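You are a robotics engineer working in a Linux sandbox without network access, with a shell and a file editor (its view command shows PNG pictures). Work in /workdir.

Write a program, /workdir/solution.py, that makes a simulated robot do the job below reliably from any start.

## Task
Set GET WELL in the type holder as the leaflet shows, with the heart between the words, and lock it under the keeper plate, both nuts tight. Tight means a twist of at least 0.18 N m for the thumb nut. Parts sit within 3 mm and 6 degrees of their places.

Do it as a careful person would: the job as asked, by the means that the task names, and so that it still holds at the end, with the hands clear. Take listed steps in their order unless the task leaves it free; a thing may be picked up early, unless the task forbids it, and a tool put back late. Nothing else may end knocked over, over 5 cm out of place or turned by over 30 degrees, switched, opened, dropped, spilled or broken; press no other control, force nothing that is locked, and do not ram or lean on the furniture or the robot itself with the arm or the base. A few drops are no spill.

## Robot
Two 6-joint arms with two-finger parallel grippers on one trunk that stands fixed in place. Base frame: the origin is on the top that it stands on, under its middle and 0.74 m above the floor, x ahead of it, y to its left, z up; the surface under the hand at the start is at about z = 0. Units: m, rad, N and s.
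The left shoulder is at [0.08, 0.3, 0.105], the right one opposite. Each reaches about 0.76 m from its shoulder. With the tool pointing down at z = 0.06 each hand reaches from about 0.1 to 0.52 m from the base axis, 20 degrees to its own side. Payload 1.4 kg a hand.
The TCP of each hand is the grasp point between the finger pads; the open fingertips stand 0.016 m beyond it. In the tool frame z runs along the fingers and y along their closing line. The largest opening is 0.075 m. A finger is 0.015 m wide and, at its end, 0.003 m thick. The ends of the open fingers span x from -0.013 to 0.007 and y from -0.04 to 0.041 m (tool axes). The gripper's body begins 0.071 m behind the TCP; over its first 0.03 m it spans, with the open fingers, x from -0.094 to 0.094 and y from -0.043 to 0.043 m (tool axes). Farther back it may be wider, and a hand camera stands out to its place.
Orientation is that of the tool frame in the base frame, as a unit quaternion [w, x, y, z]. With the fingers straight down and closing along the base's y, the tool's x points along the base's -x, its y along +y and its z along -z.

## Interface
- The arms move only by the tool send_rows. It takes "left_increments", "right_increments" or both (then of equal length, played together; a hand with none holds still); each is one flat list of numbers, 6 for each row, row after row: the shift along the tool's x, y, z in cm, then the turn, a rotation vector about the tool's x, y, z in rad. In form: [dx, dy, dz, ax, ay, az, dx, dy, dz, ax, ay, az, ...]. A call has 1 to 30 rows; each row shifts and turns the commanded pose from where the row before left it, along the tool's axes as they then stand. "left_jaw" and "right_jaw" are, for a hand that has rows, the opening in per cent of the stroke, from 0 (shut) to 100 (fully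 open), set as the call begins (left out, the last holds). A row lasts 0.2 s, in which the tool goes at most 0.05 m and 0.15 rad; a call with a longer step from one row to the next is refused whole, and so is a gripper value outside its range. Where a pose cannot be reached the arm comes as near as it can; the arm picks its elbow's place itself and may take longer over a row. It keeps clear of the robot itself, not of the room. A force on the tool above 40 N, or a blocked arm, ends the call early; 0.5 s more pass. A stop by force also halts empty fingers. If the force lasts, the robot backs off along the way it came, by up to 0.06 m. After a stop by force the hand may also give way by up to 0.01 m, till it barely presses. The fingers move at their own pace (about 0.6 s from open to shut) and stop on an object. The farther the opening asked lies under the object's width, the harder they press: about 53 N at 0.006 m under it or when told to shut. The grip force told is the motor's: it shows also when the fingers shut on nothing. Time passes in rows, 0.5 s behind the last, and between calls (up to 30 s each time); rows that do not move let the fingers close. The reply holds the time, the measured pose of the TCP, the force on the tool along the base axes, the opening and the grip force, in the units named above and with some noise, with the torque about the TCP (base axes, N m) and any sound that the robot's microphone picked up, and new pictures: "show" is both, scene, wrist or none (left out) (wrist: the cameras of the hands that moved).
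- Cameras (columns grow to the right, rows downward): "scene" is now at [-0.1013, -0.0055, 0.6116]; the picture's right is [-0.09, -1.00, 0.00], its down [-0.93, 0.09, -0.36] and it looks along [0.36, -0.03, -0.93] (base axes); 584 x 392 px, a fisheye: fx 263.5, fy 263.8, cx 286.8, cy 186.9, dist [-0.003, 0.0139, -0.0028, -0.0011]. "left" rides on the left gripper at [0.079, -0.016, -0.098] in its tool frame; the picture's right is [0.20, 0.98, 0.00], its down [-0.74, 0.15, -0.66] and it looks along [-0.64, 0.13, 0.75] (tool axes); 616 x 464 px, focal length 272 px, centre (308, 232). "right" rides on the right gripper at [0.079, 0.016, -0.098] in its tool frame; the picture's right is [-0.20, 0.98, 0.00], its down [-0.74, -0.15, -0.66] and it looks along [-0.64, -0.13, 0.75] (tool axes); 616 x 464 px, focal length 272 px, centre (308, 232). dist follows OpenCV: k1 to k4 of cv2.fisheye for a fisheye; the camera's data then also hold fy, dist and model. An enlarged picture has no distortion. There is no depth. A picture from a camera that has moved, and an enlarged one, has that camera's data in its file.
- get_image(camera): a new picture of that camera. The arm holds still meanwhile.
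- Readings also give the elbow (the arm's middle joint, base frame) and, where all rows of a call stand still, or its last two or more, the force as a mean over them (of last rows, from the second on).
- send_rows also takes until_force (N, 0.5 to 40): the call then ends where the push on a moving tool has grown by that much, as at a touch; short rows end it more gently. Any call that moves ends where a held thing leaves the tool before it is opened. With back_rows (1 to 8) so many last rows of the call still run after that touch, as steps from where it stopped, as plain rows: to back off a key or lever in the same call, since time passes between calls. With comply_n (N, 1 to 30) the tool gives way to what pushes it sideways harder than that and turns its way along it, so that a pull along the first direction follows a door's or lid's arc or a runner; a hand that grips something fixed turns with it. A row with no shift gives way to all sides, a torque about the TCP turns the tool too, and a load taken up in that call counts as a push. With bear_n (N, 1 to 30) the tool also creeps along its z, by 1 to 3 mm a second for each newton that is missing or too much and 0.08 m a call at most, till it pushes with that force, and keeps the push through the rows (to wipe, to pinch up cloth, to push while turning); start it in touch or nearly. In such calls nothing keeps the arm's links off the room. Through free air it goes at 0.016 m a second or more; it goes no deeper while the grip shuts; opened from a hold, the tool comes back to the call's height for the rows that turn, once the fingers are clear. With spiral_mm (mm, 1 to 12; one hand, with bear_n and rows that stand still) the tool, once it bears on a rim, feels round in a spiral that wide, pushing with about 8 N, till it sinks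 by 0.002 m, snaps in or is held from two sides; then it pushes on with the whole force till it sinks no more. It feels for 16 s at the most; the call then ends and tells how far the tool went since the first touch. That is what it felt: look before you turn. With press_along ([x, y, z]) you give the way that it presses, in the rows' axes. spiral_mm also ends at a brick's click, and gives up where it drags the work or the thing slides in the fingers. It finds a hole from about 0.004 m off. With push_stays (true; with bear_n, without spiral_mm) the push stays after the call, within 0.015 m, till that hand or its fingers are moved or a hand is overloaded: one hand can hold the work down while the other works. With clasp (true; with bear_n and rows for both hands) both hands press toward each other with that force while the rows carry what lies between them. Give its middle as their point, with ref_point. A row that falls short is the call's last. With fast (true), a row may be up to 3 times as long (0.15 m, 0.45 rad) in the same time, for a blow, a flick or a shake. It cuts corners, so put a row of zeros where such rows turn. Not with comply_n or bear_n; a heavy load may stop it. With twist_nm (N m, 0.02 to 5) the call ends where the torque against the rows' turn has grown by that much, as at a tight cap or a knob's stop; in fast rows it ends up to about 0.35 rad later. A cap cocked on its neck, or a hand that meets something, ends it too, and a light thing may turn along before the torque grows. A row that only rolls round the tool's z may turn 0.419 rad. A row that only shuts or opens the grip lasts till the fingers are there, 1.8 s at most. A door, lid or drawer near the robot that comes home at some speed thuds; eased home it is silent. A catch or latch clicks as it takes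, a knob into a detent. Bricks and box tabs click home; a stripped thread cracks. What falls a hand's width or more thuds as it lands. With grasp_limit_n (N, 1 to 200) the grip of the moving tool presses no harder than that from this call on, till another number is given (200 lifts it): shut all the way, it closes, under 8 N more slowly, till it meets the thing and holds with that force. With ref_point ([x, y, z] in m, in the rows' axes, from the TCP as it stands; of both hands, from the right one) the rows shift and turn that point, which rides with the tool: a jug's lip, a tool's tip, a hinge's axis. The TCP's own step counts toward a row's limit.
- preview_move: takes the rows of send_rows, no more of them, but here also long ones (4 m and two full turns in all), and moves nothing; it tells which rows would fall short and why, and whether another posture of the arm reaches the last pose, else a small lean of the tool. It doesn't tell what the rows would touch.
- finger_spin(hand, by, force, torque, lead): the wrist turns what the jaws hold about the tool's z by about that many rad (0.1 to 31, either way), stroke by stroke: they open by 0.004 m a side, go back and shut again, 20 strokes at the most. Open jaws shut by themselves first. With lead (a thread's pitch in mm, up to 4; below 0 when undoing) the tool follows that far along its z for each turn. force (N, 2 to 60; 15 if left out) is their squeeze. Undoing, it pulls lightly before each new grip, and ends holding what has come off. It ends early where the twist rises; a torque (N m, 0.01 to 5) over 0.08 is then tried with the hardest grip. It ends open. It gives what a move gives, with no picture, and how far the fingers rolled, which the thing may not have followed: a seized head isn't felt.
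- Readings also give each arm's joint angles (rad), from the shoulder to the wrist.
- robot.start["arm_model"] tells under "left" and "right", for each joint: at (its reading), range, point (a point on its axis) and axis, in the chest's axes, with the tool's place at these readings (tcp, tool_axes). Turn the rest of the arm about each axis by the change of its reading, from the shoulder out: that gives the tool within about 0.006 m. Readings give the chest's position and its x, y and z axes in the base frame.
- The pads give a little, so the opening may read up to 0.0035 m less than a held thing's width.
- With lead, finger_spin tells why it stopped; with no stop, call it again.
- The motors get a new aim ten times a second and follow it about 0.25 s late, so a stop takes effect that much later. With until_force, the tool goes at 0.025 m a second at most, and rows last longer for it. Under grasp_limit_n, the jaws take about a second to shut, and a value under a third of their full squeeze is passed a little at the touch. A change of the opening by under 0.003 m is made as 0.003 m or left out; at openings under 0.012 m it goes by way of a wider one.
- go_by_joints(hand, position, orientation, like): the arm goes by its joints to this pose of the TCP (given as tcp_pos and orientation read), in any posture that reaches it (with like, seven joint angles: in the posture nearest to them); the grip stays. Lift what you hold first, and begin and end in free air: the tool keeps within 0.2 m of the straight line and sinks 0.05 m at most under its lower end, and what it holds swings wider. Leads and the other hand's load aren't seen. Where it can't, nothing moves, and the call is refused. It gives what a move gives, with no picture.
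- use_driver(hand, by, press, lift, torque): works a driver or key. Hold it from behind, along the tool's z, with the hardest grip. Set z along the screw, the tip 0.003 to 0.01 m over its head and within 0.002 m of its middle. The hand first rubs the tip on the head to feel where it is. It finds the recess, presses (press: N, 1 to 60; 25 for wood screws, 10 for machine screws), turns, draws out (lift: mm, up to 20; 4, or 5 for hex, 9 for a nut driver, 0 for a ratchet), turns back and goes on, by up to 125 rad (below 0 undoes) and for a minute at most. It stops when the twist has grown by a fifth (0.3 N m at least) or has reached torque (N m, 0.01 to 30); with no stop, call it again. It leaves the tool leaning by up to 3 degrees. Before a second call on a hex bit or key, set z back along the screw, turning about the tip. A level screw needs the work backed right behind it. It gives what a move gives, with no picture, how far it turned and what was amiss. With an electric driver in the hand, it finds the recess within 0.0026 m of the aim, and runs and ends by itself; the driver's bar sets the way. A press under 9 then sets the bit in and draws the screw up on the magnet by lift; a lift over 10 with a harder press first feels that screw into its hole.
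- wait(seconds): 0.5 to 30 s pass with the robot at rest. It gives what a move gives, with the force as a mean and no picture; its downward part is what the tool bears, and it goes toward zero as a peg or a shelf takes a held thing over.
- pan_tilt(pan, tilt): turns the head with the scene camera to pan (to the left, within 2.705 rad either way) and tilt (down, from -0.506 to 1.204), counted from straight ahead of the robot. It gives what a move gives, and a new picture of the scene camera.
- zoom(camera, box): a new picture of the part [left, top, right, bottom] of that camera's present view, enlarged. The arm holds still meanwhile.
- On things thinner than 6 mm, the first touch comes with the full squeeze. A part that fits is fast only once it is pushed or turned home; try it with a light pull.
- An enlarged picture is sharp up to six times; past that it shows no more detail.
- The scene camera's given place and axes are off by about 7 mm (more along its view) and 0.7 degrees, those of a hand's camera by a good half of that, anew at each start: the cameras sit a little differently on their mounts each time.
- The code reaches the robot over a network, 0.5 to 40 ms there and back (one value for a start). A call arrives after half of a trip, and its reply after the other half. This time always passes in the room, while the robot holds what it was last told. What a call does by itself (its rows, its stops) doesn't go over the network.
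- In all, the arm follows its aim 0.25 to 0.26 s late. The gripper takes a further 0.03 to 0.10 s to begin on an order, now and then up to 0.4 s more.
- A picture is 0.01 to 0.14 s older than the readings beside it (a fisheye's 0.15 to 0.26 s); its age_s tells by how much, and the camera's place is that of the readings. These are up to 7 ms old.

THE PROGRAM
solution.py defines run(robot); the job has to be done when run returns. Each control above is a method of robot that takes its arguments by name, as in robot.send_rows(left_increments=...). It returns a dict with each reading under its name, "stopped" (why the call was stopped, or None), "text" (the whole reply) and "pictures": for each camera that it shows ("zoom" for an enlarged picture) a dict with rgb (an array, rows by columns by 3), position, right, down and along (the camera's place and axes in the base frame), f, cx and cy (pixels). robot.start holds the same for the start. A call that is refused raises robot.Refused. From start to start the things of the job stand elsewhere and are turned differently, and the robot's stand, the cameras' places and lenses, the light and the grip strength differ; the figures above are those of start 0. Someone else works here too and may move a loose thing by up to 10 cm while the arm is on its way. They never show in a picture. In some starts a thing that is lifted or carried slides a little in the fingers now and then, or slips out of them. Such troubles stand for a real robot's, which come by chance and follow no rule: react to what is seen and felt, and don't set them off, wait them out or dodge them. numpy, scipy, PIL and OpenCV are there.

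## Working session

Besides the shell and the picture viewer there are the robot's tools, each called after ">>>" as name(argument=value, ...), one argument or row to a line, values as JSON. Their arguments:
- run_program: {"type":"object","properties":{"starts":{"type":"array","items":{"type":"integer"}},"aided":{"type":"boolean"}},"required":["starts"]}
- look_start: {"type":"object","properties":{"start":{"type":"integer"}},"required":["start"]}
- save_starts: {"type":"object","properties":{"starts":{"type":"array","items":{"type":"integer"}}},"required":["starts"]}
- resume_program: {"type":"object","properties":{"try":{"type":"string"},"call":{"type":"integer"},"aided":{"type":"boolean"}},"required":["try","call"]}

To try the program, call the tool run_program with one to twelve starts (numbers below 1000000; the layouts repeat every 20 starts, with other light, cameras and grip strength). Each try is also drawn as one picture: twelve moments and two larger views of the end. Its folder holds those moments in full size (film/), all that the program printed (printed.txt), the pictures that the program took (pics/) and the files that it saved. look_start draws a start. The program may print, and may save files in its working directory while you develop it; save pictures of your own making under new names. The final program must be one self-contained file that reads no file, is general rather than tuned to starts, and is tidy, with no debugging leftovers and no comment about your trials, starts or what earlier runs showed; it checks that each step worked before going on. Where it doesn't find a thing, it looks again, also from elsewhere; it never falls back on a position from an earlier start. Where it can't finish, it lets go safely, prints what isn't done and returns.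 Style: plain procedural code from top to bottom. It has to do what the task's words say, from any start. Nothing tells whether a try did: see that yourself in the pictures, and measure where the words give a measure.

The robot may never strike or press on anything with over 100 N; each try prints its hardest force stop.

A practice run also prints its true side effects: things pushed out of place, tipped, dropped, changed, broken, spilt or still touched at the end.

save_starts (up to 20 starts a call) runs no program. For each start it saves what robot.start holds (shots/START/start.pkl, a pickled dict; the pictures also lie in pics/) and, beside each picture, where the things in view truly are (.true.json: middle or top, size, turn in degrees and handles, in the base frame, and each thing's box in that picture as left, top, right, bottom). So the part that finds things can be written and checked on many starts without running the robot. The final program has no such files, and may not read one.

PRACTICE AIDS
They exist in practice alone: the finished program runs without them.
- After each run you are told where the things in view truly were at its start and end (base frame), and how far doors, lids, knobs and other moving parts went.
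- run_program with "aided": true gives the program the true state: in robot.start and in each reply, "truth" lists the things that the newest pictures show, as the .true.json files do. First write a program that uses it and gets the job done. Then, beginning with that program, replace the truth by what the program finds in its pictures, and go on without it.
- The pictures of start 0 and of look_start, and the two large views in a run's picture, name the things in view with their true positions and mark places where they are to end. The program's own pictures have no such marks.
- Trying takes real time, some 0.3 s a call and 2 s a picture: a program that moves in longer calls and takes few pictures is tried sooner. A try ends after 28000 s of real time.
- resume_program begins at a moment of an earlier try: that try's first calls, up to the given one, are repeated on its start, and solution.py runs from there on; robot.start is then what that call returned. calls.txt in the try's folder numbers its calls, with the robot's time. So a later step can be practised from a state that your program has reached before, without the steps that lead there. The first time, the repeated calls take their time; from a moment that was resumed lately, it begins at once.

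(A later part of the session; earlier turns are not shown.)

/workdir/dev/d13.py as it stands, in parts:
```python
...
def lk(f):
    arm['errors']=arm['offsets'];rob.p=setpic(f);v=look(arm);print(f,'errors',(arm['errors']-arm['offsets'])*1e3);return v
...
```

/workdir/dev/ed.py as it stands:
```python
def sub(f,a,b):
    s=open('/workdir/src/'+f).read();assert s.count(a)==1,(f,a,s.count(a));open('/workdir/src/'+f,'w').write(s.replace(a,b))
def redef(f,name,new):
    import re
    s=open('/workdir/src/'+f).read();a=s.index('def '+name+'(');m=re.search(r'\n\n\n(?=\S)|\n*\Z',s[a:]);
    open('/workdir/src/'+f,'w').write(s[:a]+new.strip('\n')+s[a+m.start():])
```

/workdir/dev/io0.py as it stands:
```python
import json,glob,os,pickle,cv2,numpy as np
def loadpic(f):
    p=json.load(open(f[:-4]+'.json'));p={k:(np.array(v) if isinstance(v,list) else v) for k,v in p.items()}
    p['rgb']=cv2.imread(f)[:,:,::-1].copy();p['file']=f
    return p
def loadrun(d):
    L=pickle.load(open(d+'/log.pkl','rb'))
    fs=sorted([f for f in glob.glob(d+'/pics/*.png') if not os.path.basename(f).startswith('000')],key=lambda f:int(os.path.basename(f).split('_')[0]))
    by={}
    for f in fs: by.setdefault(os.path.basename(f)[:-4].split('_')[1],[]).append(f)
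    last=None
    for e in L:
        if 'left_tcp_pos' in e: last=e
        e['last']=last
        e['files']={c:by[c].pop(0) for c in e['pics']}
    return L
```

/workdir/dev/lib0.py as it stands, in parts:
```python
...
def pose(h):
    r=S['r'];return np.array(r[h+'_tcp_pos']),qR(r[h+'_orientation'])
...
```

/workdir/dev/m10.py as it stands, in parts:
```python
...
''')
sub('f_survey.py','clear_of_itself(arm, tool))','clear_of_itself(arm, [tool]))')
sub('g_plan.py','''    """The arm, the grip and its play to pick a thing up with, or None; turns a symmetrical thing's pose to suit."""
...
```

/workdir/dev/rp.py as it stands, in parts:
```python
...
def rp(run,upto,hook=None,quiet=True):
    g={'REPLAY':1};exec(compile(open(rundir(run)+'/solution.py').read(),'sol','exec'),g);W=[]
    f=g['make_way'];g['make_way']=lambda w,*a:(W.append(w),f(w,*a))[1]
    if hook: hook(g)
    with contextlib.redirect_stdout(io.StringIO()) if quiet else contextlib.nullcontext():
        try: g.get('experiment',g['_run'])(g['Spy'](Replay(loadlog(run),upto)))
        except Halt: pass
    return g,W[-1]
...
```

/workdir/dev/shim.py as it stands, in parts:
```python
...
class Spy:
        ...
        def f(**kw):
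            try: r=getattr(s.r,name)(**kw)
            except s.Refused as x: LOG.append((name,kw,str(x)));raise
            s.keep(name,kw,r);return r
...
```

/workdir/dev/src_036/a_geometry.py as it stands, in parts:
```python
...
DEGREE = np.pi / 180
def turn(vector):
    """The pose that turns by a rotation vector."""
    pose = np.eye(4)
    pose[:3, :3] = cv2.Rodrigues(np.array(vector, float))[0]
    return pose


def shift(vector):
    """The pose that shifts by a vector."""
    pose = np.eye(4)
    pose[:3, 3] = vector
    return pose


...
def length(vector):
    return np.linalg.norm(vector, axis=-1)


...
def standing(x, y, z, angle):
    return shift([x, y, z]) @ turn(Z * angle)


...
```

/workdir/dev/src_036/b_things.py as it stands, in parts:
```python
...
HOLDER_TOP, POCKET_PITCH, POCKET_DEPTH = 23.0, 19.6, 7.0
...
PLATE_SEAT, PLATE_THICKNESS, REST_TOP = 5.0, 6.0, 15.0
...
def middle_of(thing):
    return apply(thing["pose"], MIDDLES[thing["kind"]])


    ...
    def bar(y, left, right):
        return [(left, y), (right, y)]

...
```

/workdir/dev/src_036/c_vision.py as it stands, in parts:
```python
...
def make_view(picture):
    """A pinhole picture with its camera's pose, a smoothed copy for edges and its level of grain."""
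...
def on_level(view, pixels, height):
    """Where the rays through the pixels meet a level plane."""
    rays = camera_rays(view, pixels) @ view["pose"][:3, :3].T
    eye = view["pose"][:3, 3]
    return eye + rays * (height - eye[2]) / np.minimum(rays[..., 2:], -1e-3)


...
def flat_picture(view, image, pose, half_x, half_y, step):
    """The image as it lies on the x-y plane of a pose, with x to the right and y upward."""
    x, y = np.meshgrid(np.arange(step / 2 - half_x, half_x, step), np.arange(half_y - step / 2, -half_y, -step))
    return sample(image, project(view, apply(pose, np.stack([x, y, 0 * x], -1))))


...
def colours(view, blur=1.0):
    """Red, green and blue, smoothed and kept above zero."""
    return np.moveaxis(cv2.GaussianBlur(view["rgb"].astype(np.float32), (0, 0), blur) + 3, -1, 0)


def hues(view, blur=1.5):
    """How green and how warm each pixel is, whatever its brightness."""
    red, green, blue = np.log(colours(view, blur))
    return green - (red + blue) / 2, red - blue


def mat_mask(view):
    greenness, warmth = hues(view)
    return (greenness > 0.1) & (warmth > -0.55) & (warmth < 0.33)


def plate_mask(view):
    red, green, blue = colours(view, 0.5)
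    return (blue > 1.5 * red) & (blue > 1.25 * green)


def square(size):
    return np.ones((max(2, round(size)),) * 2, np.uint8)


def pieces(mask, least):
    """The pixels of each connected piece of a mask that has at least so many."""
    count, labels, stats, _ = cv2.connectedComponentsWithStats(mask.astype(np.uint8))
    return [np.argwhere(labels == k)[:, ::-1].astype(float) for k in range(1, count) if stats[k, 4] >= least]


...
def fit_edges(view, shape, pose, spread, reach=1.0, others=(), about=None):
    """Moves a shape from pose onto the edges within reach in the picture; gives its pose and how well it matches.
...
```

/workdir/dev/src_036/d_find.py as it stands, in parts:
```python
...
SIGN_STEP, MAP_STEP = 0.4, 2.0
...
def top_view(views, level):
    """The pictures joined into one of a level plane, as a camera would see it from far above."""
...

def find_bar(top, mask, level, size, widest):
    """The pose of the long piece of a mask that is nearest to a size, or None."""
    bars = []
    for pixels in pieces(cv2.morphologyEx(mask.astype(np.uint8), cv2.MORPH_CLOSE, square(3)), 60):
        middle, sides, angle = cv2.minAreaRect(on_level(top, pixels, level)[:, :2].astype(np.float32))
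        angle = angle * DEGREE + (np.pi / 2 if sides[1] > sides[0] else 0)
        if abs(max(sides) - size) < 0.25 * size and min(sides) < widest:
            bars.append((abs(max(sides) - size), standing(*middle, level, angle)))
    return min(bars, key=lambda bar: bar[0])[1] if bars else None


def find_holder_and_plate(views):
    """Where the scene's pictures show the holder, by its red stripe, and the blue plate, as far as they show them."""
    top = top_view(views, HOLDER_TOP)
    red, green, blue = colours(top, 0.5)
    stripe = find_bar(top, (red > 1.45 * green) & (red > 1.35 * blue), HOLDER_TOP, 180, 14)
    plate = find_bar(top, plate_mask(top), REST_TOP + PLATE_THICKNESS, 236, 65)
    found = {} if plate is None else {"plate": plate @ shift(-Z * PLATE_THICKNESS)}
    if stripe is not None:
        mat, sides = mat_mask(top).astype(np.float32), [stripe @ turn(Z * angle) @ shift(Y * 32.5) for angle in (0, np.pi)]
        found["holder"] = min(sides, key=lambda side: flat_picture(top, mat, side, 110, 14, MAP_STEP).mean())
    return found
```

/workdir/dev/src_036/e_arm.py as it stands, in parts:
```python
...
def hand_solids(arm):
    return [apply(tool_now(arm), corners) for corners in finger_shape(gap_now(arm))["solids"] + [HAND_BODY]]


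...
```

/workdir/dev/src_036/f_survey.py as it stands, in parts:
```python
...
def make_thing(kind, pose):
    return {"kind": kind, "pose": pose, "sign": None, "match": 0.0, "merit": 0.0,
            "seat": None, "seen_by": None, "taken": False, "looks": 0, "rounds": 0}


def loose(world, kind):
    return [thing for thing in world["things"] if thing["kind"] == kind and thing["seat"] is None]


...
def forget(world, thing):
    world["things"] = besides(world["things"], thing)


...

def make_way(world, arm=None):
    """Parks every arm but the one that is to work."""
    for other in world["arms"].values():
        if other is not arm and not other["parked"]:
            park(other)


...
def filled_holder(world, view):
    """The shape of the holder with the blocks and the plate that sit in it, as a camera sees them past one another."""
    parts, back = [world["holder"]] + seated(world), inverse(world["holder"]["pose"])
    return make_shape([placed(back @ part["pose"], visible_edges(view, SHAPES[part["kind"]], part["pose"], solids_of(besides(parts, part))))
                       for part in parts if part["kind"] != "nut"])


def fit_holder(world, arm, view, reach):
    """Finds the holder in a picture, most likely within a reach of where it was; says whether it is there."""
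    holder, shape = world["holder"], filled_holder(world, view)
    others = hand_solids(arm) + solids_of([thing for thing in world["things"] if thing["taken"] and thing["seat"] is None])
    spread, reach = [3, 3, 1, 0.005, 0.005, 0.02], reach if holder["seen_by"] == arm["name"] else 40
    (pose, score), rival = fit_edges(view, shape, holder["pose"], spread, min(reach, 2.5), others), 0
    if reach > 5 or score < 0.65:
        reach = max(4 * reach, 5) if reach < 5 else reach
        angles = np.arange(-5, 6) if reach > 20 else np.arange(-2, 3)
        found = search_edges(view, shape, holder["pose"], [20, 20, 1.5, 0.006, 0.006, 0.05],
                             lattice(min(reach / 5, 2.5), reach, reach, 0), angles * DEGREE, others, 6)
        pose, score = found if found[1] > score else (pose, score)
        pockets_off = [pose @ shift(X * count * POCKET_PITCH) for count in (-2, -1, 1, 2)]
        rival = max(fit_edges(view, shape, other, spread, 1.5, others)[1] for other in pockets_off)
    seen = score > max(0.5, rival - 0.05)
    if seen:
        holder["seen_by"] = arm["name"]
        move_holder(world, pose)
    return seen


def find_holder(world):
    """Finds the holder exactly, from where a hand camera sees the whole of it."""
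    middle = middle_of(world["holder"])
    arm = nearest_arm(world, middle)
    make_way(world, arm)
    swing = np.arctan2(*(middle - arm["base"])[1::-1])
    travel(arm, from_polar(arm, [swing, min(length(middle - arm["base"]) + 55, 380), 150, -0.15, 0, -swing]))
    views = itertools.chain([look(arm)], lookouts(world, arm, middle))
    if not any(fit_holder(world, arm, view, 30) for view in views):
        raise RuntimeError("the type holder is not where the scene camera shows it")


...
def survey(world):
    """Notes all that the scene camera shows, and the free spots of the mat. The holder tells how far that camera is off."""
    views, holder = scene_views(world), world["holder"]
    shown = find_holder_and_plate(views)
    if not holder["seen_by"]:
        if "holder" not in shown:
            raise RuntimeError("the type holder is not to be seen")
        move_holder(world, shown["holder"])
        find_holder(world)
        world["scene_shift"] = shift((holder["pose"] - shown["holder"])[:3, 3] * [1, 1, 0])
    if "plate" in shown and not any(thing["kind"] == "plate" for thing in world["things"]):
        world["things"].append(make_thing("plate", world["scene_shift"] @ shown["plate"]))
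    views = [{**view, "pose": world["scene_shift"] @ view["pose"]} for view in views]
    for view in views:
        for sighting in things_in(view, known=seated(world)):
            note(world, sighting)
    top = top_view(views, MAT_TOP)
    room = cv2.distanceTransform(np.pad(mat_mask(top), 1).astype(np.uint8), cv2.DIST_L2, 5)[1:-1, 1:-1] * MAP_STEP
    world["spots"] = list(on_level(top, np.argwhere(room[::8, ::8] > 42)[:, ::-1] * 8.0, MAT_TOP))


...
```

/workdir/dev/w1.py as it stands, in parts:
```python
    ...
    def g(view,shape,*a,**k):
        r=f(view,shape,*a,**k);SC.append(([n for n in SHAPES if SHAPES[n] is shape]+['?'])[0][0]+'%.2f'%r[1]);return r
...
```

View /tmp/a.png

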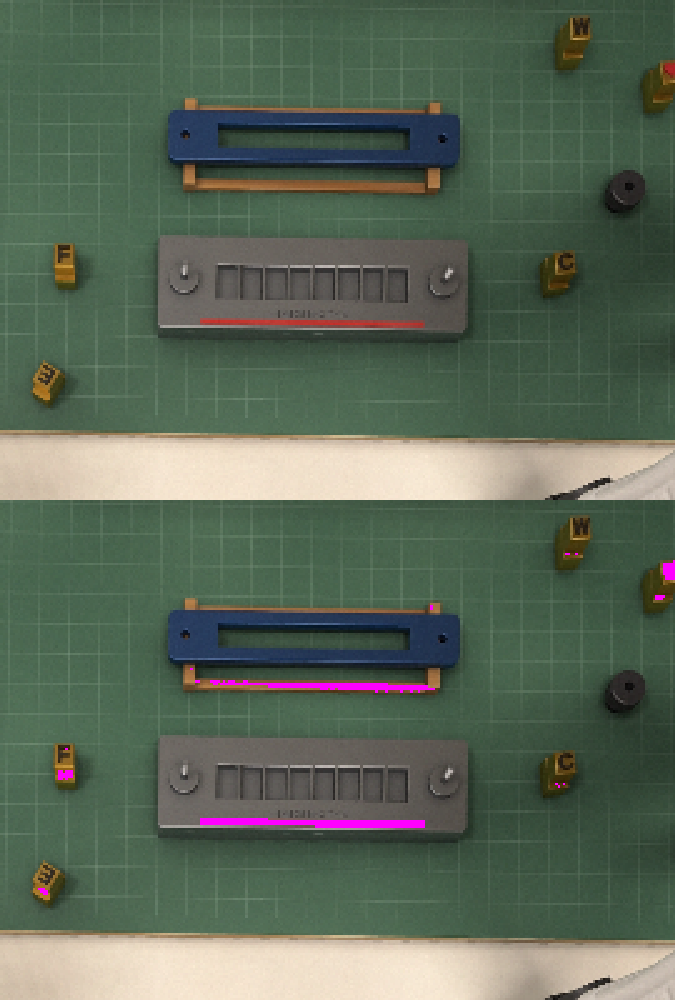

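```bash
cd /workdir/dev && export OMP_NUM_THREADS=1 OPENBLAS_NUM_THREADS=1 && cat > d15.py <<'E'
from dv import *
out={}
for d in sorted(glob.glob('/workdir/runs/0[1-3]*_start*')):
    s=int(d.split('start')[1])
    if s in out: continue
    fs=sorted(glob.glob(d+'/pics/*.png'),key=lambda f:int(os.path.basename(f).split('_')[0]))
    k=[i for i,f in enumerate(fs) if f.endswith('scene.png') and not os.path.basename(f).startswith('000')]
    if not k or k[0]>30 or k[0]<15 or not all(f.endswith('zoom.png') for f in fs[k[0]+1:k[0]+11]) or len(fs)<k[0]+12: continue
    views=[make_view(loadpic(f)) for f in fs[k[0]+1:k[0]+11]]
    out[s]=(d,top_view(views,HOLDER_TOP))
pickle.dump(out,open('tops.pkl','wb'));print(len(out),sorted(out))
E
python d15.py; cat > d16.py <<'E'
from dv import *
T=pickle.load(open('tops.pkl','rb'))
for s,(d,top) in sorted(T.items()):
    red,green,blue=colours(top,0.5);m=(red>1.25*green)&(red>1.35*blue);r=[]
    for px in pieces(cv2.morphologyEx(m.astype(np.uint8),cv2.MORPH_CLOSE,square(3)),60):
        mid,sides,a=cv2.minAreaRect(on_level(top,px,23)[:,:2].astype(np.float32))
        if abs(max(sides)-180)<45 and 150<mid[0]<520:
            i=(px[:,1].astype(int),px[:,0].astype(int));h=(green-blue)[i]/(red-blue)[i]
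            r.append('%3d %4d %3dx%2d h %.2f..%.2f r/g %.2f'%(*mid,max(sides),min(sides),*np.percentile(h,[10,90]),np.median(red[i]/green[i])))
    print(s,' | '.join(r))
E
python d16.py; grep -h ' holder (' ../runs/035*/printed.txt | head -3
```

```text
65 [3, 6, 8, 10, 11, 12, 18, 21, 22, 26, 28, 30, 33, 40, 41, 43, 44, 45, 47, 49, 51, 52, 53, 54, 55, 56, 57, 58, 59, 60, 61, 62, 63, 64, 65, 66, 68, 69, 72, 73, 77, 87, 90, 91, 94, 95, 96, 98, 99, 101, 102, 104, 109, 120, 123, 125, 126, 128, 132, 133, 137, 141, 147, 154, 159]
3 455 -129 204x 7 h 0.33..0.52 r/g 1.37 | 396 -130 206x20 h 0.43..0.51 r/g 1.50 | 292  358 177x164 h -0.09..0.19 r/g 1.47 | 280 -133 180x 7 h 0.05..0.16 r/g 2.33
6 444 -216 170x 6 h 0.35..0.54 r/g 1.29 | 385 -234 206x20 h 0.45..0.51 r/g 1.41 | 322 -200 180x 6 h 0.02..0.07 r/g 2.44
8 388 -132 202x18 h 0.49..0.57 r/g 1.34 | 277 -174 177x 5 h -0.01..0.03 r/g 2.34
10 396 -136 204x 7 h 0.43..0.54 r/g 1.32 | 338 -138 202x18 h 0.48..0.54 r/g 1.36 | 205 -180 179x 6 h 0.01..0.04 r/g 2.41
11 454 -210 162x 6 h 0.46..0.52 r/g 1.28 | 395 -231 204x20 h 0.47..0.52 r/g 1.40 | 280  250 195x95 h -0.20..0.09 r/g 1.46 | 280 -236 178x 6 h 0.04..0.15 r/g 2.61
12 400 -289 208x 6 h 0.46..0.51 r/g 1.34 | 340 -289 208x18 h 0.47..0.58 r/g 1.38 | 222 -293 184x 6 h 0.02..0.08 r/g 2.49
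18 391  -35 204x20 h 0.44..0.51 r/g 1.36 | 275  -38 178x 4 h -0.06..0.01 r/g 2.76
21 379 -148 208x20 h 0.46..0.52 r/g 1.38 | 262 -142 182x 6 h -0.01..0.02 r/g 2.43
22 450  -93 188x 6 h 0.43..0.50 r/g 1.32 | 391  -84 206x20 h 0.46..0.54 r/g 1.39 | 301  375 168x88 h -0.19..0.12 r/g 1.44 | 279  -73 181x 6 h 0.04..0.10 r/g 2.30
26 389 -228 200x18 h 0.46..0.52 r/g 1.34 | 327 -196 176x 5 h -0.04..0.01 r/g 2.31
28 442 -171 136x 6 h 0.46..0.52 r/g 1.29 | 383 -135 208x20 h 0.47..0.55 r/g 1.36 | 268 -179 183x 6 h -0.00..0.03 r/g 2.34
30 404 -156 206x 7 h 0.43..0.54 r/g 1.32 | 345 -157 208x19 h 0.47..0.54 r/g 1.36 | 210 -198 182x 6 h 0.01..0.03 r/g 2.38
33 398  -70 208x20 h 0.46..0.53 r/g 1.42 | 280  -70 180x 6 h 0.05..0.17 r/g 2.38
40 382 -126 202x18 h 0.49..0.54 r/g 1.39 | 285  359 171x159 h -0.12..0.19 r/g 1.41 | 268 -128 178x 6 h 0.06..0.14 r/g 2.34
41 380 -140 200x18 h 0.48..0.55 r/g 1.35 | 267 -134 176x 5 h 0.01..0.03 r/g 2.39
43 441 -150 166x 5 h 0.36..0.49 r/g 1.30 | 385 -131 204x20 h 0.43..0.50 r/g 1.41 | 271 -134 178x 4 h -0.04..0.02 r/g 2.69
44 448 -118 206x 6 h 0.46..0.50 r/g 1.31 | 389 -118 206x20 h 0.45..0.52 r/g 1.41 | 277  367 174x95 h -0.25..0.02 r/g 1.50 | 271 -120 182x 4 h 0.02..0.04 r/g 2.47
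45 452 -214 162x 6 h 0.42..0.49 r/g 1.32 | 391 -235 210x20 h 0.43..0.50 r/g 1.43 | 274 -237 184x 6 h -0.02..0.03 r/g 2.54
47 380 -131 198x19 h 0.46..0.53 r/g 1.38 | 268 -132 174x 5 h 0.01..0.03 r/g 2.30
49 432  -41 204x 6 h 0.46..0.53 r/g 1.35 | 373  -40 206x20 h 0.47..0.56 r/g 1.39 | 332  -58 182x 6 h 0.05..0.16 r/g 2.33
51 378 -230 200x18 h 0.48..0.57 r/g 1.38 | 265 -235 176x 4 h 0.04..0.08 r/g 2.42
52 399 -270 206x 8 h 0.15..0.52 r/g 1.39 | 329 -613 167x46 h 0.21..0.37 r/g 1.30 | 341 -270 206x20 h 0.40..0.53 r/g 1.61 | 227 -274 182x 8 h 0.05..0.16 r/g 1.94
53 396  -75 206x19 h 0.47..0.53 r/g 1.34 | 279  -78 182x 4 h -0.05..0.01 r/g 2.46
54 427 -128 202x 8 h 0.44..0.49 r/g 1.42 | 296  353 202x132 h -0.14..0.14 r/g 1.45 | 369 -128 202x20 h 0.44..0.49 r/g 1.47 | 254 -132 178x 6 h 0.05..0.15 r/g 1.56
55 412 -122 202x 7 h 0.41..0.54 r/g 1.35 | 283  351 200x136 h -0.08..0.22 r/g 1.43 | 355 -121 202x20 h 0.46..0.54 r/g 1.44 | 242 -122 177x 5 h 0.06..0.21 r/g 2.21
56 384 -123 204x18 h 0.49..0.55 r/g 1.33 | 315 -153 181x 5 h 0.01..0.06 r/g 2.27
57 442 -132 202x 6 h 0.41..0.50 r/g 1.32 | 385 -133 204x20 h 0.45..0.52 r/g 1.41 | 267  340 202x96 h -0.25..0.05 r/g 1.50 | 269 -134 178x 4 h 0.02..0.04 r/g 2.03
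58 379  -45 206x20 h 0.47..0.56 r/g 1.40 | 263  -46 182x 6 h 0.04..0.10 r/g 2.40
59 391 -138 202x20 h 0.44..0.50 r/g 1.39 | 275 -139 178x 5 h -0.06..0.00 r/g 2.62
60 428 -106 160x 7 h 0.40..0.54 r/g 1.29 | 372 -126 204x20 h 0.46..0.54 r/g 1.40 | 281  355 188x128 h -0.23..0.06 r/g 1.48 | 256 -127 180x 6 h 0.03..0.06 r/g 2.34
61 400 -137 211x21 h 0.46..0.54 r/g 1.41 | 305  360 188x118 h -0.21..0.10 r/g 1.46 | 280 -133 184x 6 h 0.04..0.09 r/g 2.35
62 386  -74 206x18 h 0.43..0.48 r/g 1.41 | 274  -65 181x 5 h -0.06..0.01 r/g 2.55
63 387 -123 200x18 h 0.50..0.56 r/g 1.33 | 273 -125 176x 4 h 0.03..0.05 r/g 2.04
64 392 -132 204x18 h 0.48..0.56 r/g 1.34 | 277 -135 180x 4 h -0.00..0.02 r/g 1.93
65 460 -227 193x 5 h 0.42..0.51 r/g 1.32 | 400 -235 208x20 h 0.46..0.52 r/g 1.42 | 318  268 202x166 h -0.23..0.05 r/g 1.49 | 281 -239 181x 5 h 0.04..0.10 r/g 2.71
66 469 -231 210x 9 h 0.27..0.52 r/g 1.37 | 408 -232 212x22 h 0.42..0.51 r/g 1.53 | 343 -200 186x 7 h 0.04..0.19 r/g 2.45 | 204   44 211x35 h 0.47..0.60 r/g 1.32 | 193 -180 206x 0 h 0.46..0.51 r/g 1.28
68 389 -137 208x20 h 0.46..0.54 r/g 1.35 | 274 -180 181x 5 h -0.04..0.02 r/g 2.40
69 433  -28 206x 8 h 0.34..0.54 r/g 1.35 | 374  -27 206x20 h 0.43..0.52 r/g 1.49 | 333  -45 182x 6 h 0.05..0.19 r/g 2.40
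72 389 -281 204x 8 h 0.39..0.50 r/g 1.39 | 331 -281 208x20 h 0.45..0.51 r/g 1.46 | 235  241 224x193 h -0.13..0.13 r/g 1.45 | 214 -285 180x 6 h 0.05..0.18 r/g 2.43
73 374  -78 198x18 h 0.48..0.57 r/g 1.36 | 261  -79 176x 4 h 0.03..0.08 r/g 2.32
77 405 -121 210x20 h 0.47..0.55 r/g 1.41 | 310  362 190x114 h -0.19..0.14 r/g 1.46 | 286 -123 184x 6 h 0.04..0.13 r/g 2.33
87 442 -163 136x 6 h 0.44..0.50 r/g 1.32 | 384 -130 200x19 h 0.47..0.54 r/g 1.40 | 287  354 171x149 h -0.19..0.08 r/g 1.46 | 270 -131 176x 6 h 0.04..0.12 r/g 2.27
90 386 -121 200x 7 h 0.39..0.52 r/g 1.30 | 329 -122 200x17 h 0.46..0.51 r/g 1.34 | 197 -165 176x 5 h -0.08..-0.00 r/g 2.49
91 361 -216 196x18 h 0.49..0.57 r/g 1.34 | 250 -221 172x 6 h 0.02..0.07 r/g 2.25
94 434 -133 204x 7 h 0.47..0.57 r/g 1.30 | 374 -133 206x19 h 0.49..0.57 r/g 1.36 | 257 -136 182x 4 h 0.03..0.08 r/g 2.40
95 440 -127 208x 6 h 0.42..0.50 r/g 1.34 | 381 -127 208x20 h 0.45..0.52 r/g 1.42 | 289  358 180x122 h -0.22..0.06 r/g 1.49 | 261 -129 184x 4 h 0.03..0.05 r/g 2.39
96 377 -124 204x20 h 0.46..0.54 r/g 1.42 | 283  362 177x143 h -0.19..0.12 r/g 1.46 | 309 -154 180x 6 h 0.05..0.16 r/g 2.40
98 430  -53 196x 6 h 0.47..0.53 r/g 1.30 | 373  -52 197x17 h 0.49..0.55 r/g 1.40 | 261  -53 176x 4 h 0.06..0.16 r/g 2.31
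99 378 -118 204x18 h 0.47..0.55 r/g 1.37 | 263 -121 180x 5 h 0.02..0.04 r/g 2.44
101 298  350 206x138 h -0.10..0.22 r/g 1.42 | 386 -149 210x20 h 0.47..0.55 r/g 1.43 | 269 -143 182x 7 h 0.06..0.19 r/g 2.36
102 445  -76 202x 8 h 0.38..0.55 r/g 1.31 | 387  -76 202x20 h 0.45..0.52 r/g 1.45 | 292  374 178x90 h -0.16..0.17 r/g 1.44 | 276  -67 177x 6 h 0.05..0.14 r/g 2.35
104 448 -125 204x 6 h 0.44..0.53 r/g 1.31 | 389 -124 206x20 h 0.46..0.56 r/g 1.39 | 283  354 188x130 h -0.22..0.07 r/g 1.49 | 273 -127 180x 4 h 0.03..0.06 r/g 2.17
109 427  -40 206x 8 h 0.38..0.52 r/g 1.36 | 324  396 138x46 h -0.02..0.28 r/g 1.46 | 369  -40 206x20 h 0.44..0.55 r/g 1.49 | 327  -57 180x 7 h 0.07..0.26 r/g 2.42 | 161  143 148x 0 h 0.55..0.57 r/g 1.26
120 378 -129 200x18 h 0.48..0.55 r/g 1.34 | 263 -132 178x 4 h 0.00..0.03 r/g 2.36
123 374 -131 200x18 h 0.48..0.56 r/g 1.36 | 261 -131 176x 4 h 0.03..0.06 r/g 2.13
125 391 -221 208x20 h 0.46..0.56 r/g 1.39 | 274 -226 182x 6 h 0.03..0.12 r/g 2.62
126 384 -223 204x18 h 0.47..0.55 r/g 1.36 | 321 -191 179x 5 h 0.01..0.05 r/g 2.41
128 401 -118 208x20 h 0.47..0.54 r/g 1.37 | 286 -164 181x 6 h 0.02..0.05 r/g 2.36
132 415 -289 210x 8 h 0.46..0.54 r/g 1.36 | 355 -290 214x20 h 0.48..0.57 r/g 1.42 | 234 -294 186x 6 h 0.06..0.15 r/g 2.35
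133 385  -75 204x18 h 0.48..0.55 r/g 1.34 | 270  -78 180x 5 h 0.00..0.03 r/g 2.34
137 440 -141 184x 6 h 0.38..0.54 r/g 1.31 | 383 -131 202x20 h 0.45..0.51 r/g 1.43 | 286  351 190x136 h -0.21..0.08 r/g 1.49 | 268 -134 178x 6 h 0.04..0.08 r/g 2.57
141 386 -136 205x19 h 0.45..0.52 r/g 1.37 | 270 -131 180x 5 h -0.06..0.01 r/g 2.52
147 434 -129 202x 7 h 0.43..0.53 r/g 1.34 | 376 -128 204x20 h 0.45..0.53 r/g 1.43 | 285  362 179x153 h -0.14..0.15 r/g 1.44 | 262 -130 178x 6 h 0.04..0.12 r/g 2.32
154 416 -119 202x 7 h 0.39..0.53 r/g 1.29 | 358 -120 202x18 h 0.45..0.52 r/g 1.38 | 244 -124 180x 5 h -0.00..0.02 r/g 2.64
159 384 -131 192x 6 h 0.50..0.55 r/g 1.28 | 271 -131 180x 4 h -0.18..-0.03 r/g 1.91
[52] holder (308.3 -136.3 23.0 yaw -93.6 tilt 0.1) 2
[56] holder (311.8 -63.1 23.1 yaw -83.8 tilt 0.1) 3
[52] holder (320.8 -130.8 23.0 yaw -89.9 tilt 0.2) 3
```

```bash
cd /workdir/dev && export OMP_NUM_THREADS=1 OPENBLAS_NUM_THREADS=1 && cat > d17.py <<'E'
# scores of the holder fit at wide searches
from rp import *
def go(run,upto):
    out=[]
    def hook(g):
        f=g['fit_holder'];se=g['search_edges'];last=[]
        def s(*a,**k):
            r=se(*a,**k);last.append(r[1]);return r
        g['search_edges']=s
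        def fh(w,a,v,reach):
            wide=w['holder']['seen_by']!=a['name'];last.clear();r=f(w,a,v,reach)
            if wide: out.append('%s%d:%.2f%s'%(a['name'][0],len(g['LOG'])-1,max(last or [0]),'' if r else 'x'))
            return r
        g['fit_holder']=fh
    rp(run,upto,hook);print(run,out,flush=True)
for r in sys.argv[2:]: go(r,int(sys.argv[1]))
E
R=$(cd ../runs; ls -d 03[157]_start* | tr '\n' ' '); echo $R | wc -w
(python d17.py 56 $(echo $R | tr ' ' '\n' | awk 'NR%2') > /tmp/o1 2>&1 &  python d17.py 56 $(echo $R | tr ' ' '\n' | awk '!(NR%2)') > /tmp/o2 2>&1; wait); cat /tmp/o1 /tmp/o2
cat > d18.py <<'E'
from d13 import *
import d13
views=[make_view(loadpic(d+'%03d_zoom.png'%k)) for k in range(51,61)]
shown=find_holder_and_plate(views);H=make_thing('holder',shown['holder']);w={'holder':H,'things':[H]}
v=lk('063_right');fit_holder(w,arm,v,30);print(fit_edges(v,filled_holder(w,v),H['pose'],[3, 3, 1, 0.005, 0.005, 0.02],1,hand_solids(arm))[1])
E
python d18.py | tail -1
```

```text
18
031_start10 ['r49:0.83']
031_start62 ['r51:0.84']
035_start101 ['r52:0.85']
035_start104 ['r52:0.85']
035_start87 ['r53:0.83']
035_start91 ['r50:0.87']
035_start95 ['r51:0.85']
035_start98 ['r56:0.86']
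037_start128 []
031_start3 ['r53:0.83']
031_start8 []
035_start102 ['r56:0.85']
035_start109 ['r56:0.81']
035_start90 ['r50:0.83']
035_start94 ['r51:0.84']
035_start96 ['r50:0.77']
035_start99 ['r55:0.86']
037_start147 ['r53:0.86']
0.5523978942834329
```

```bash
cd /workdir/dev && export OMP_NUM_THREADS=1 OPENBLAS_NUM_THREADS=1 && cat ed.py && cat > e_fix.py <<'E'
from ed import *
redef('d_find','find_bar','''def find_bars(top, mask, level, size, widest):
    """The poses of the long pieces of a mask that are about a size, the nearest to it first."""
    bars = []
    for pixels in pieces(cv2.morphologyEx(mask.astype(np.uint8), cv2.MORPH_CLOSE, square(3)), 60):
        middle, sides, angle = cv2.minAreaRect(on_level(top, pixels, level)[:, :2].astype(np.float32))
        angle = angle * DEGREE + (np.pi / 2 if sides[1] > sides[0] else 0)
        if abs(max(sides) - size) < 0.25 * size and min(sides) < widest:
            bars.append((abs(max(sides) - size), standing(*middle, level, angle)))
    return [pose for _, pose in sorted(bars, key=lambda bar: bar[0])]
''')
redef('d_find','find_holder_and_plate','''def find_holder_and_plate(views):
    """Where the scene's pictures show the holder, by its red stripe, and the blue plate, as far as they show them."""
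    top = top_view(views, HOLDER_TOP)
    red, green, blue = colours(top, 0.5)
    stripes = find_bars(top, (red > 1.25 * green) & (green - blue < 0.33 * (red - blue)), HOLDER_TOP, 180, 14)
    plates = find_bars(top, plate_mask(top), REST_TOP + PLATE_THICKNESS, 236, 65)
    found = {"plate": plates[0] @ shift(-Z * PLATE_THICKNESS)} if plates else {}
    if stripes:
        mat = mat_mask(top).astype(np.float32)
        sides = [stripe @ turn(Z * angle) @ shift(Y * 32.5) for stripe in stripes for angle in (0, np.pi)]
        found["holder"] = min(sides, key=lambda side: flat_picture(top, mat, side, 110, 28, MAP_STEP).mean())
    return found
''')
sub('f_survey','def fit_holder(world, arm, view, reach):','def fit_holder(world, arm, view, reach, least_score=0.5):')
sub('f_survey','seen = score > max(0.5, rival - 0.05)','seen = score > max(least_score, rival - 0.05)')
sub('f_survey','fit_holder(world, arm, view, 30) for view in views','fit_holder(world, arm, view, 30, 0.62) for view in views')
sub('f_survey','''    if "plate" in shown and not any(thing["kind"] == "plate" for thing in world["things"]):
        world["things"].append(make_thing("plate", world["scene_shift"] @ shown["plate"]))
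''','''    if "plate" in shown:
        note_plate(world, world["scene_shift"] @ shown["plate"])
''')
sub('f_survey','''def make_way(world, arm=None):''','''def note_plate(world, pose):
    """Notes the plate at a pose seen from afar, unless it is known to lie there, to be in a hand or to sit in its seat."""
    for plate in loose(world, "plate"):
        if length(middle_of(plate) - pose[:3, 3]) > 30 and all(arm["load"] is not plate for arm in world["arms"].values()):
            forget(world, plate)
    if not any(thing["kind"] == "plate" for thing in world["things"]):
        world["things"].append(make_thing("plate", pose))


def make_way(world, arm=None):''')
E
PYTHONPATH=. python e_fix.py; diff -r src_036 ../src | grep -c '^[<>]'
```

```text
def sub(f,a,b):
    s=open('/workdir/src/'+f).read();assert s.count(a)==1,(f,a,s.count(a));open('/workdir/src/'+f,'w').write(s.replace(a,b))
def redef(f,name,new):
    import re
    s=open('/workdir/src/'+f).read();a=s.index('def '+name+'(');m=re.search(r'\n\n\n(?=\S)|\n*\Z',s[a:]);
    open('/workdir/src/'+f,'w').write(s[:a]+new.strip('\n')+s[a+m.start():])
0Traceback (most recent call last):
  File "/workdir/dev/e_fix.py", line 2, in <module>
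    redef('d_find','find_bar','''def find_bars(top, mask, level, size, widest):
    ~~~~~^^^^^^^^^^^^^^^^^^^^^^^^^^^^^^^^^^^^^^^^^^^^^^^^^^^^^^^^^^^^^^^^^^^^^^
        """The poses of the long pieces of a mask that are about a size, the nearest to it first."""
        ^^^^^^^^^^^^^^^^^^^^^^^^^^^^^^^^^^^^^^^^^^^^^^^^^^^^^^^^^^^^^^^^^^^^^^^^^^^^^^^^^^^^^^^^^^^^
    ...<6 lines>...
        return [pose for _, pose in sorted(bars, key=lambda bar: bar[0])]
        ^^^^^^^^^^^^^^^^^^^^^^^^^^^^^^^^^^^^^^^^^^^^^^^^^^^^^^^^^^^^^^^^^
    ''')
    ^^^^
  File "/workdir/dev/ed.py", line 5, in redef
    s=open('/workdir/src/'+f).read();a=s.index('def '+name+'(');m=re.search(r'\n\n\n(?=\S)|\n*\Z',s[a:]);
      ~~~~^^^^^^^^^^^^^^^^^^^
FileNotFoundError: [Errno 2] No such file or directory: '/workdir/src/d_find'
```

```bash
cd /workdir/dev && export OMP_NUM_THREADS=1 OPENBLAS_NUM_THREADS=1 && sed -i "s/'d_find'/'d_find.py'/; s/'f_survey'/'f_survey.py'/" e_fix.py && PYTHONPATH=. python e_fix.py; diff -r src_036 ../src | grep -c '^[<>]'
cat > d19.py <<'E'
import dv,pickle,numpy as np,itertools
from dv import *
T=pickle.load(open('tops.pkl','rb'));dv.top_view=lambda v,l:v
old={}
for f in sorted(glob.glob('src_036/[a-y]_*.py')): exec(open(f).read(),old)
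old['top_view']=lambda v,l:v
base={}
for s,(d,top) in sorted(T.items()):
    a,b=find_holder_and_plate(top),old['find_holder_and_plate'](top);base[s]=a
    df={k:length((a[k]-b[k])[:3,3]) if k in a and k in b else -1 for k in('holder','plate')}
    if max(map(abs,df.values()))>1.5 or min(df.values())<0: print(s,df)
for name,gain in dict(warm=(1.12,1,.88),warmer=(1.2,1,.8),cool=(.88,1,1.12),cooler=(.8,1,1.2),green=(.92,1.06,.92),pink=(1.06,.92,1.06),dark=(.5,.5,.5),bright=(1.5,1.5,1.5)).items():
    r={}
    for v,f in(('new',find_holder_and_plate),('old',old['find_holder_and_plate'])):
        bad={'holder':[],'plate':[]}
        for s,(d,top) in sorted(T.items()):
            a=f({**top,'rgb':np.clip(top['rgb']*np.array(gain),0,255).astype('u1')})
            for k in bad:
                if k not in a or length((a[k]-base[s][k])[:3,3])>12: bad[k].append(s)
        r[v]={k:(len(x),x[:4]) for k,x in bad.items()}
    print(name,r)
E
python d19.py
```

```text
38
55 {'holder': np.float64(1.5731189014154456), 'plate': np.float64(0.0)}
65 {'holder': np.float64(1.5950813190817714), 'plate': np.float64(0.0)}
77 {'holder': np.float64(1.5443521300127647), 'plate': np.float64(0.0)}
147 {'holder': np.float64(109.17055402269553), 'plate': np.float64(0.0)}
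warm {'new': {'holder': (0, []), 'plate': (0, [])}, 'old': {'holder': (0, []), 'plate': (0, [])}}
warmer {'new': {'holder': (9, [3, 33, 52, 54]), 'plate': (25, [3, 22, 33, 40])}, 'old': {'holder': (9, [3, 33, 52, 54]), 'plate': (25, [3, 22, 33, 40])}}
cool {'new': {'holder': (0, []), 'plate': (0, [])}, 'old': {'holder': (1, [159]), 'plate': (0, [])}}
cooler {'new': {'holder': (1, [159]), 'plate': (0, [])}, 'old': {'holder': (15, [8, 18, 28, 41]), 'plate': (0, [])}}
green {'new': {'holder': (9, [6, 26, 49, 56]), 'plate': (1, [109])}, 'old': {'holder': (59, [3, 6, 8, 10]), 'plate': (1, [109])}}
pink {'new': {'holder': (8, [3, 52, 54, 66]), 'plate': (0, [])}, 'old': {'holder': (2, [62, 66]), 'plate': (0, [])}}
dark {'new': {'holder': (0, []), 'plate': (0, [])}, 'old': {'holder': (1, [147]), 'plate': (0, [])}}
bright {'new': {'holder': (0, []), 'plate': (0, [])}, 'old': {'holder': (0, []), 'plate': (0, [])}}
```

```bash
cd /workdir/dev && export OMP_NUM_THREADS=1 OPENBLAS_NUM_THREADS=1 && cat > d20.py <<'E'
import dv,pickle,numpy as np
from dv import *
T=pickle.load(open('tops.pkl','rb'));dv.top_view=lambda v,l:v
rows=[]
for s,(d,top) in sorted(T.items()):
    H=find_holder_and_plate(top)['holder'];g,w=hues(top);m=(g>0.05)&(w<0.45)&(w>-0.6)&(top['rgb'].sum(2)>30)
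    hg=flat_picture(top,g,H,110,28,2)
    r=[s,np.median(g[m]),np.percentile(g[m],10),np.median(w[m]),np.median(hg)]
    for c in('left','right'):
        f=sorted(glob.glob(d+'/pics/0[0-4][1-9]_%s.png'%c))[1];v=make_view(loadpic(f));g,w=hues(v);m=(g>0.07)&(w<0.45)&(w>-0.6)
        r+=[np.median(g[m]),np.median(w[m])]
    rows.append(r)
R=np.array(rows);print('scene g, g10, w, holder g | left g,w | right g,w');print(R[:,1:].min(0),R[:,1:].mean(0),R[:,1:].std(0),R[:,1:].max(0),sep='\n');print(R[R[:,1].argsort()[:5]])
E
python d20.py
```

```text
scene g, g10, w, holder g | left g,w | right g,w
[ 0.229  0.053 -0.374 -0.038  0.219 -0.311  0.229 -0.326]
[ 0.267  0.22  -0.126 -0.001  0.252 -0.122  0.261 -0.126]
[0.015 0.029 0.08  0.015 0.015 0.078 0.016 0.072]
[0.299 0.241 0.098 0.032 0.281 0.074 0.306 0.03 ]
[[62.     0.229  0.194 -0.165 -0.035  0.238 -0.197  0.256 -0.123]
 [52.     0.229  0.2    0.098 -0.038  0.258 -0.117  0.272 -0.105]
 [43.     0.237  0.205 -0.182 -0.031  0.243 -0.148  0.244 -0.099]
 [59.     0.238  0.208 -0.212 -0.032  0.242 -0.246  0.244 -0.188]
 [45.     0.239  0.208 -0.135 -0.03   0.23  -0.178  0.239 -0.201]]
```

```bash
cd /workdir && grep -v '^$' runs/037_start147/printed.txt | sed -n 128,175p | cut -c1-200; grep -h Trying runs/037_start128/printed.txt | cut -c1-150; grep -c "not to be seen on its stud" runs/03[0-9]*/printed.txt | grep -v ':0'
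```

```text
[503]   sight [-0.3  0.6 -0.5 -0.3  0.3 -0. ] max 0.7 held off [ 0.2  0.1 -0.5] [-0.3  0.1 -0. ] (306.3 -135.8 23.0 yaw -90.8 tilt 0.2) ?0.84 p0.93 F [1.8, 1.1, 5.1]
[506]  sits True plate:None [ 0.1 -0.3 -0.5  1.3  0.2  0. ] ?0.84 p0.95
[509] grip nut:None (359.4 157.7 5.8 yaw 150.0 tilt 0.3) left w 28 set lean 0 play 7.0 calls 3
[513]   about nut 0.00/1.81 [360 158  18]!
[513]  found True nut:None (359.6 157.7 5.6 yaw 150.0 tilt 0.1) s 0.78 m 1.81 0.00
[528]  picked 15 gap 26.3 held off [-0.1 -0.   0.4] [-0.  -0.1 -0. ] True n0.70 n0.76 n0.83
[531]   sight [ -4.2 -18.9 -23. ] max 19.4 held off [-0.  -0.   0.3] [-0.1 -0.2 -0. ] (288.8 -128.9 23.4 yaw -90.1 tilt 0.1) ?0.29 ?0.25 n0.87 F [-1.1, 1.3, -1.4]
[537]   sight [  0.3   0.6 -30.2] max 0.6 held off [-0.1  0.   0.4] [ 0.1 -0.3  0. ] (288.6 -128.9 23.3 yaw -90.1 tilt 0.2) ?0.37 ?0.33 n0.86 F [0.0, -0.3, -0.2]
[540]   sight [  1.4  -1.4 -10.1] max 2.0 held off [-0.  -0.   0.3] [ 0.  -0.1  0. ] (288.8 -128.9 22.9 yaw -90.0 tilt 0.1) ?0.44 ?0.33 n0.88 F [-0.3, 0.0, 0.5]
[543]   sight [-0.1 -0.4 -1.5] max 0.5 held off [-0.1 -0.   0.4] [-0.  -0.1  0. ] (288.0 -128.4 25.0 yaw -90.5 tilt 0.9) ?0.50 ?0.41 n0.87 F [0.3, -0.3, 0.3]
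[545]   turn True h 5.0 T [0.06, 0.31, -0.07] gf 55.1 roll -0.67
[549]  sits True nut:None [ 0.1  0.3  0.7 -1.7 -0.2  0. ] ?0.58 ?0.54 n0.70
[556]  sits False nut:None [-0.1  0.1 -0.5 -0.6 -0.3  0. ] ?0.23 ?0.39 n0.14
Trying the left nut again, as the nut is not to be seen on its stud.
[558] freed None
[574] holder (306.4 -135.4 22.7 yaw -90.9 tilt 0.2) 3
[574] survey holder 0.00/0.00 [ 306 -135   23]! | nut/t59 0.00/1.49 [ 343 -786   18] | nut 0.00/1.81 [ 385 -390   15] | C 0.96/2.25 [ 319 -334   16] | F 0.95/2.28 [324  64  18]! | nut 0.00/1.81 [308 -
[574] shift [11.98 -4.81 -0.  ]
[575] grip nut:None (308.0 -31.3 37.9 yaw 116.9 tilt 0.6) right w 28 set lean 1 play 7.0 calls 1
[578]   about holder 0.00/0.00 [ 306 -136   23]! | nut 0.00/1.66 [308 -32  52]!T | nut 0.00/1.75 [332 -34  18]
[578]  found True nut:None (307.8 -31.9 39.5 yaw 117.0 tilt 0.3) s 0.81 m 1.66 0.00
[580]  sits True nut:None [ 0.1  0.3  0.9 -1.4 -0.5  0. ] ?0.84 ?0.72 n0.75
[584]  sits True nut:None [-0.   0.2  0.5 -1.  -0.3 -0. ] ?0.74 ?0.71 n0.81
[591]   turn False h 5.5 T [0.0, -0.11, 0.06] gf 24.4 roll -1.73
[596]  sits True nut:None [ 0.2 -0.  -0.4  0.5 -0.   0. ] ?0.76 ?0.65 n0.84
[601]   turn False h 5.1 T [-0.2, 0.18, 0.02] gf 23.4 roll -1.74
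[606]  sits True nut:None [-0.1  0.5 -0.2 -0.3  0.1 -0. ] ?0.65 ?0.51 n0.81
[612]   turn False h 5.0 T [0.1, -0.14, 0.04] gf 27.3 roll -1.74
[617]  sits True nut:None [-0.   0.3 -1.3 -0.6 -0.2 -0. ] ?0.62 ?0.50 n0.83
[623]   turn False h 3.7 T [0.02, -0.12, 0.03] gf 27.5 roll -1.74
[628]  sits True nut:None [-0.   0.3 -0.6 -0.5 -0.2 -0. ] ?0.63 ?0.52 n0.84
[633]   turn False h 3.1 T [-0.09, -0.04, 0.02] gf 26.6 roll -1.74
[638]  sits True nut:None [ 0.   0.3 -0.5 -0.5 -0.1  0. ] ?0.61 ?0.50 n0.81
[644]   turn False h 2.6 T [0.01, -0.22, 0.06] gf 26.2 roll -1.73
[649]  sits True nut:None [-0.1  0.3 -0.8 -0.5 -0.1  0. ] ?0.75 ?0.67 n0.83
[654]   turn False h 1.8 T [0.0, -0.08, 0.06] gf 24.1 roll -1.73
[659]  sits True nut:None [ 0.   0.3 -0.3 -0.5 -0.2 -0. ] ?0.62 ?0.51 n0.84
[663]   turn False h 1.5 T [0.09, -0.14, 0.03] gf 24.0 roll -1.73
[668]  sits True nut:None [-0.   0.2 -0.7 -0.5 -0.2 -0. ] ?0.74 ?0.66 n0.82
[673]   turn False h 0.8 T [-0.18, 0.14, 0.05] gf 24.1 roll -1.74
[678]  sits True nut:None [ 0.   0.3 -0.5 -0.4 -0.3 -0. ] ?0.74 ?0.65 n0.82
[682]   turn True h 0.3 T [-0.25, -0.01, -0.13] gf 25.1 roll -0.57
[687]  sits True nut:None [ 0.1  0.2 -0.2 -0.3 -0.3 -0. ] ?0.63 ?0.56 n0.81
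[694]   tight True 3 h 0.0 [0.31, 0.37, 0.46]
[697] grip nut:None (331.6 -33.8 5.4 yaw -1.0 tilt 0.6) NONE calls 0
[701]  found False nut:None (331.6 -33.8 5.4 yaw -1.0 tilt 0.6) s 0.82 m 1.75 0.00
[705]   about holder 0.00/0.00 [ 304 -136   22]! | nut 0.00/1.54 [332 -34  17]!
[705]  found True nut:None (332.1 -34.2 5.3 yaw -1.0 tilt 0.7) s 0.69 m 1.54 0.00
Trying the W in pocket 5 again, as the right arm stopped: stopped in row 5 (right hand): the held thing left the tool; the commanded pose is now the m
Trying the E in pocket 6 again, as the left arm stopped: out of reach.
Trying the E in pocket 6 again, as the left arm stopped: out of reach.
Trying the E in pocket 6 again, as the right arm stopped: stopped in row 5 (right hand): the held thing left the tool; the commanded pose is now the m
Trying the left nut again, as something is in the way of the left hand.
runs/036_start120/printed.txt:1
runs/037_start147/printed.txt:1
```

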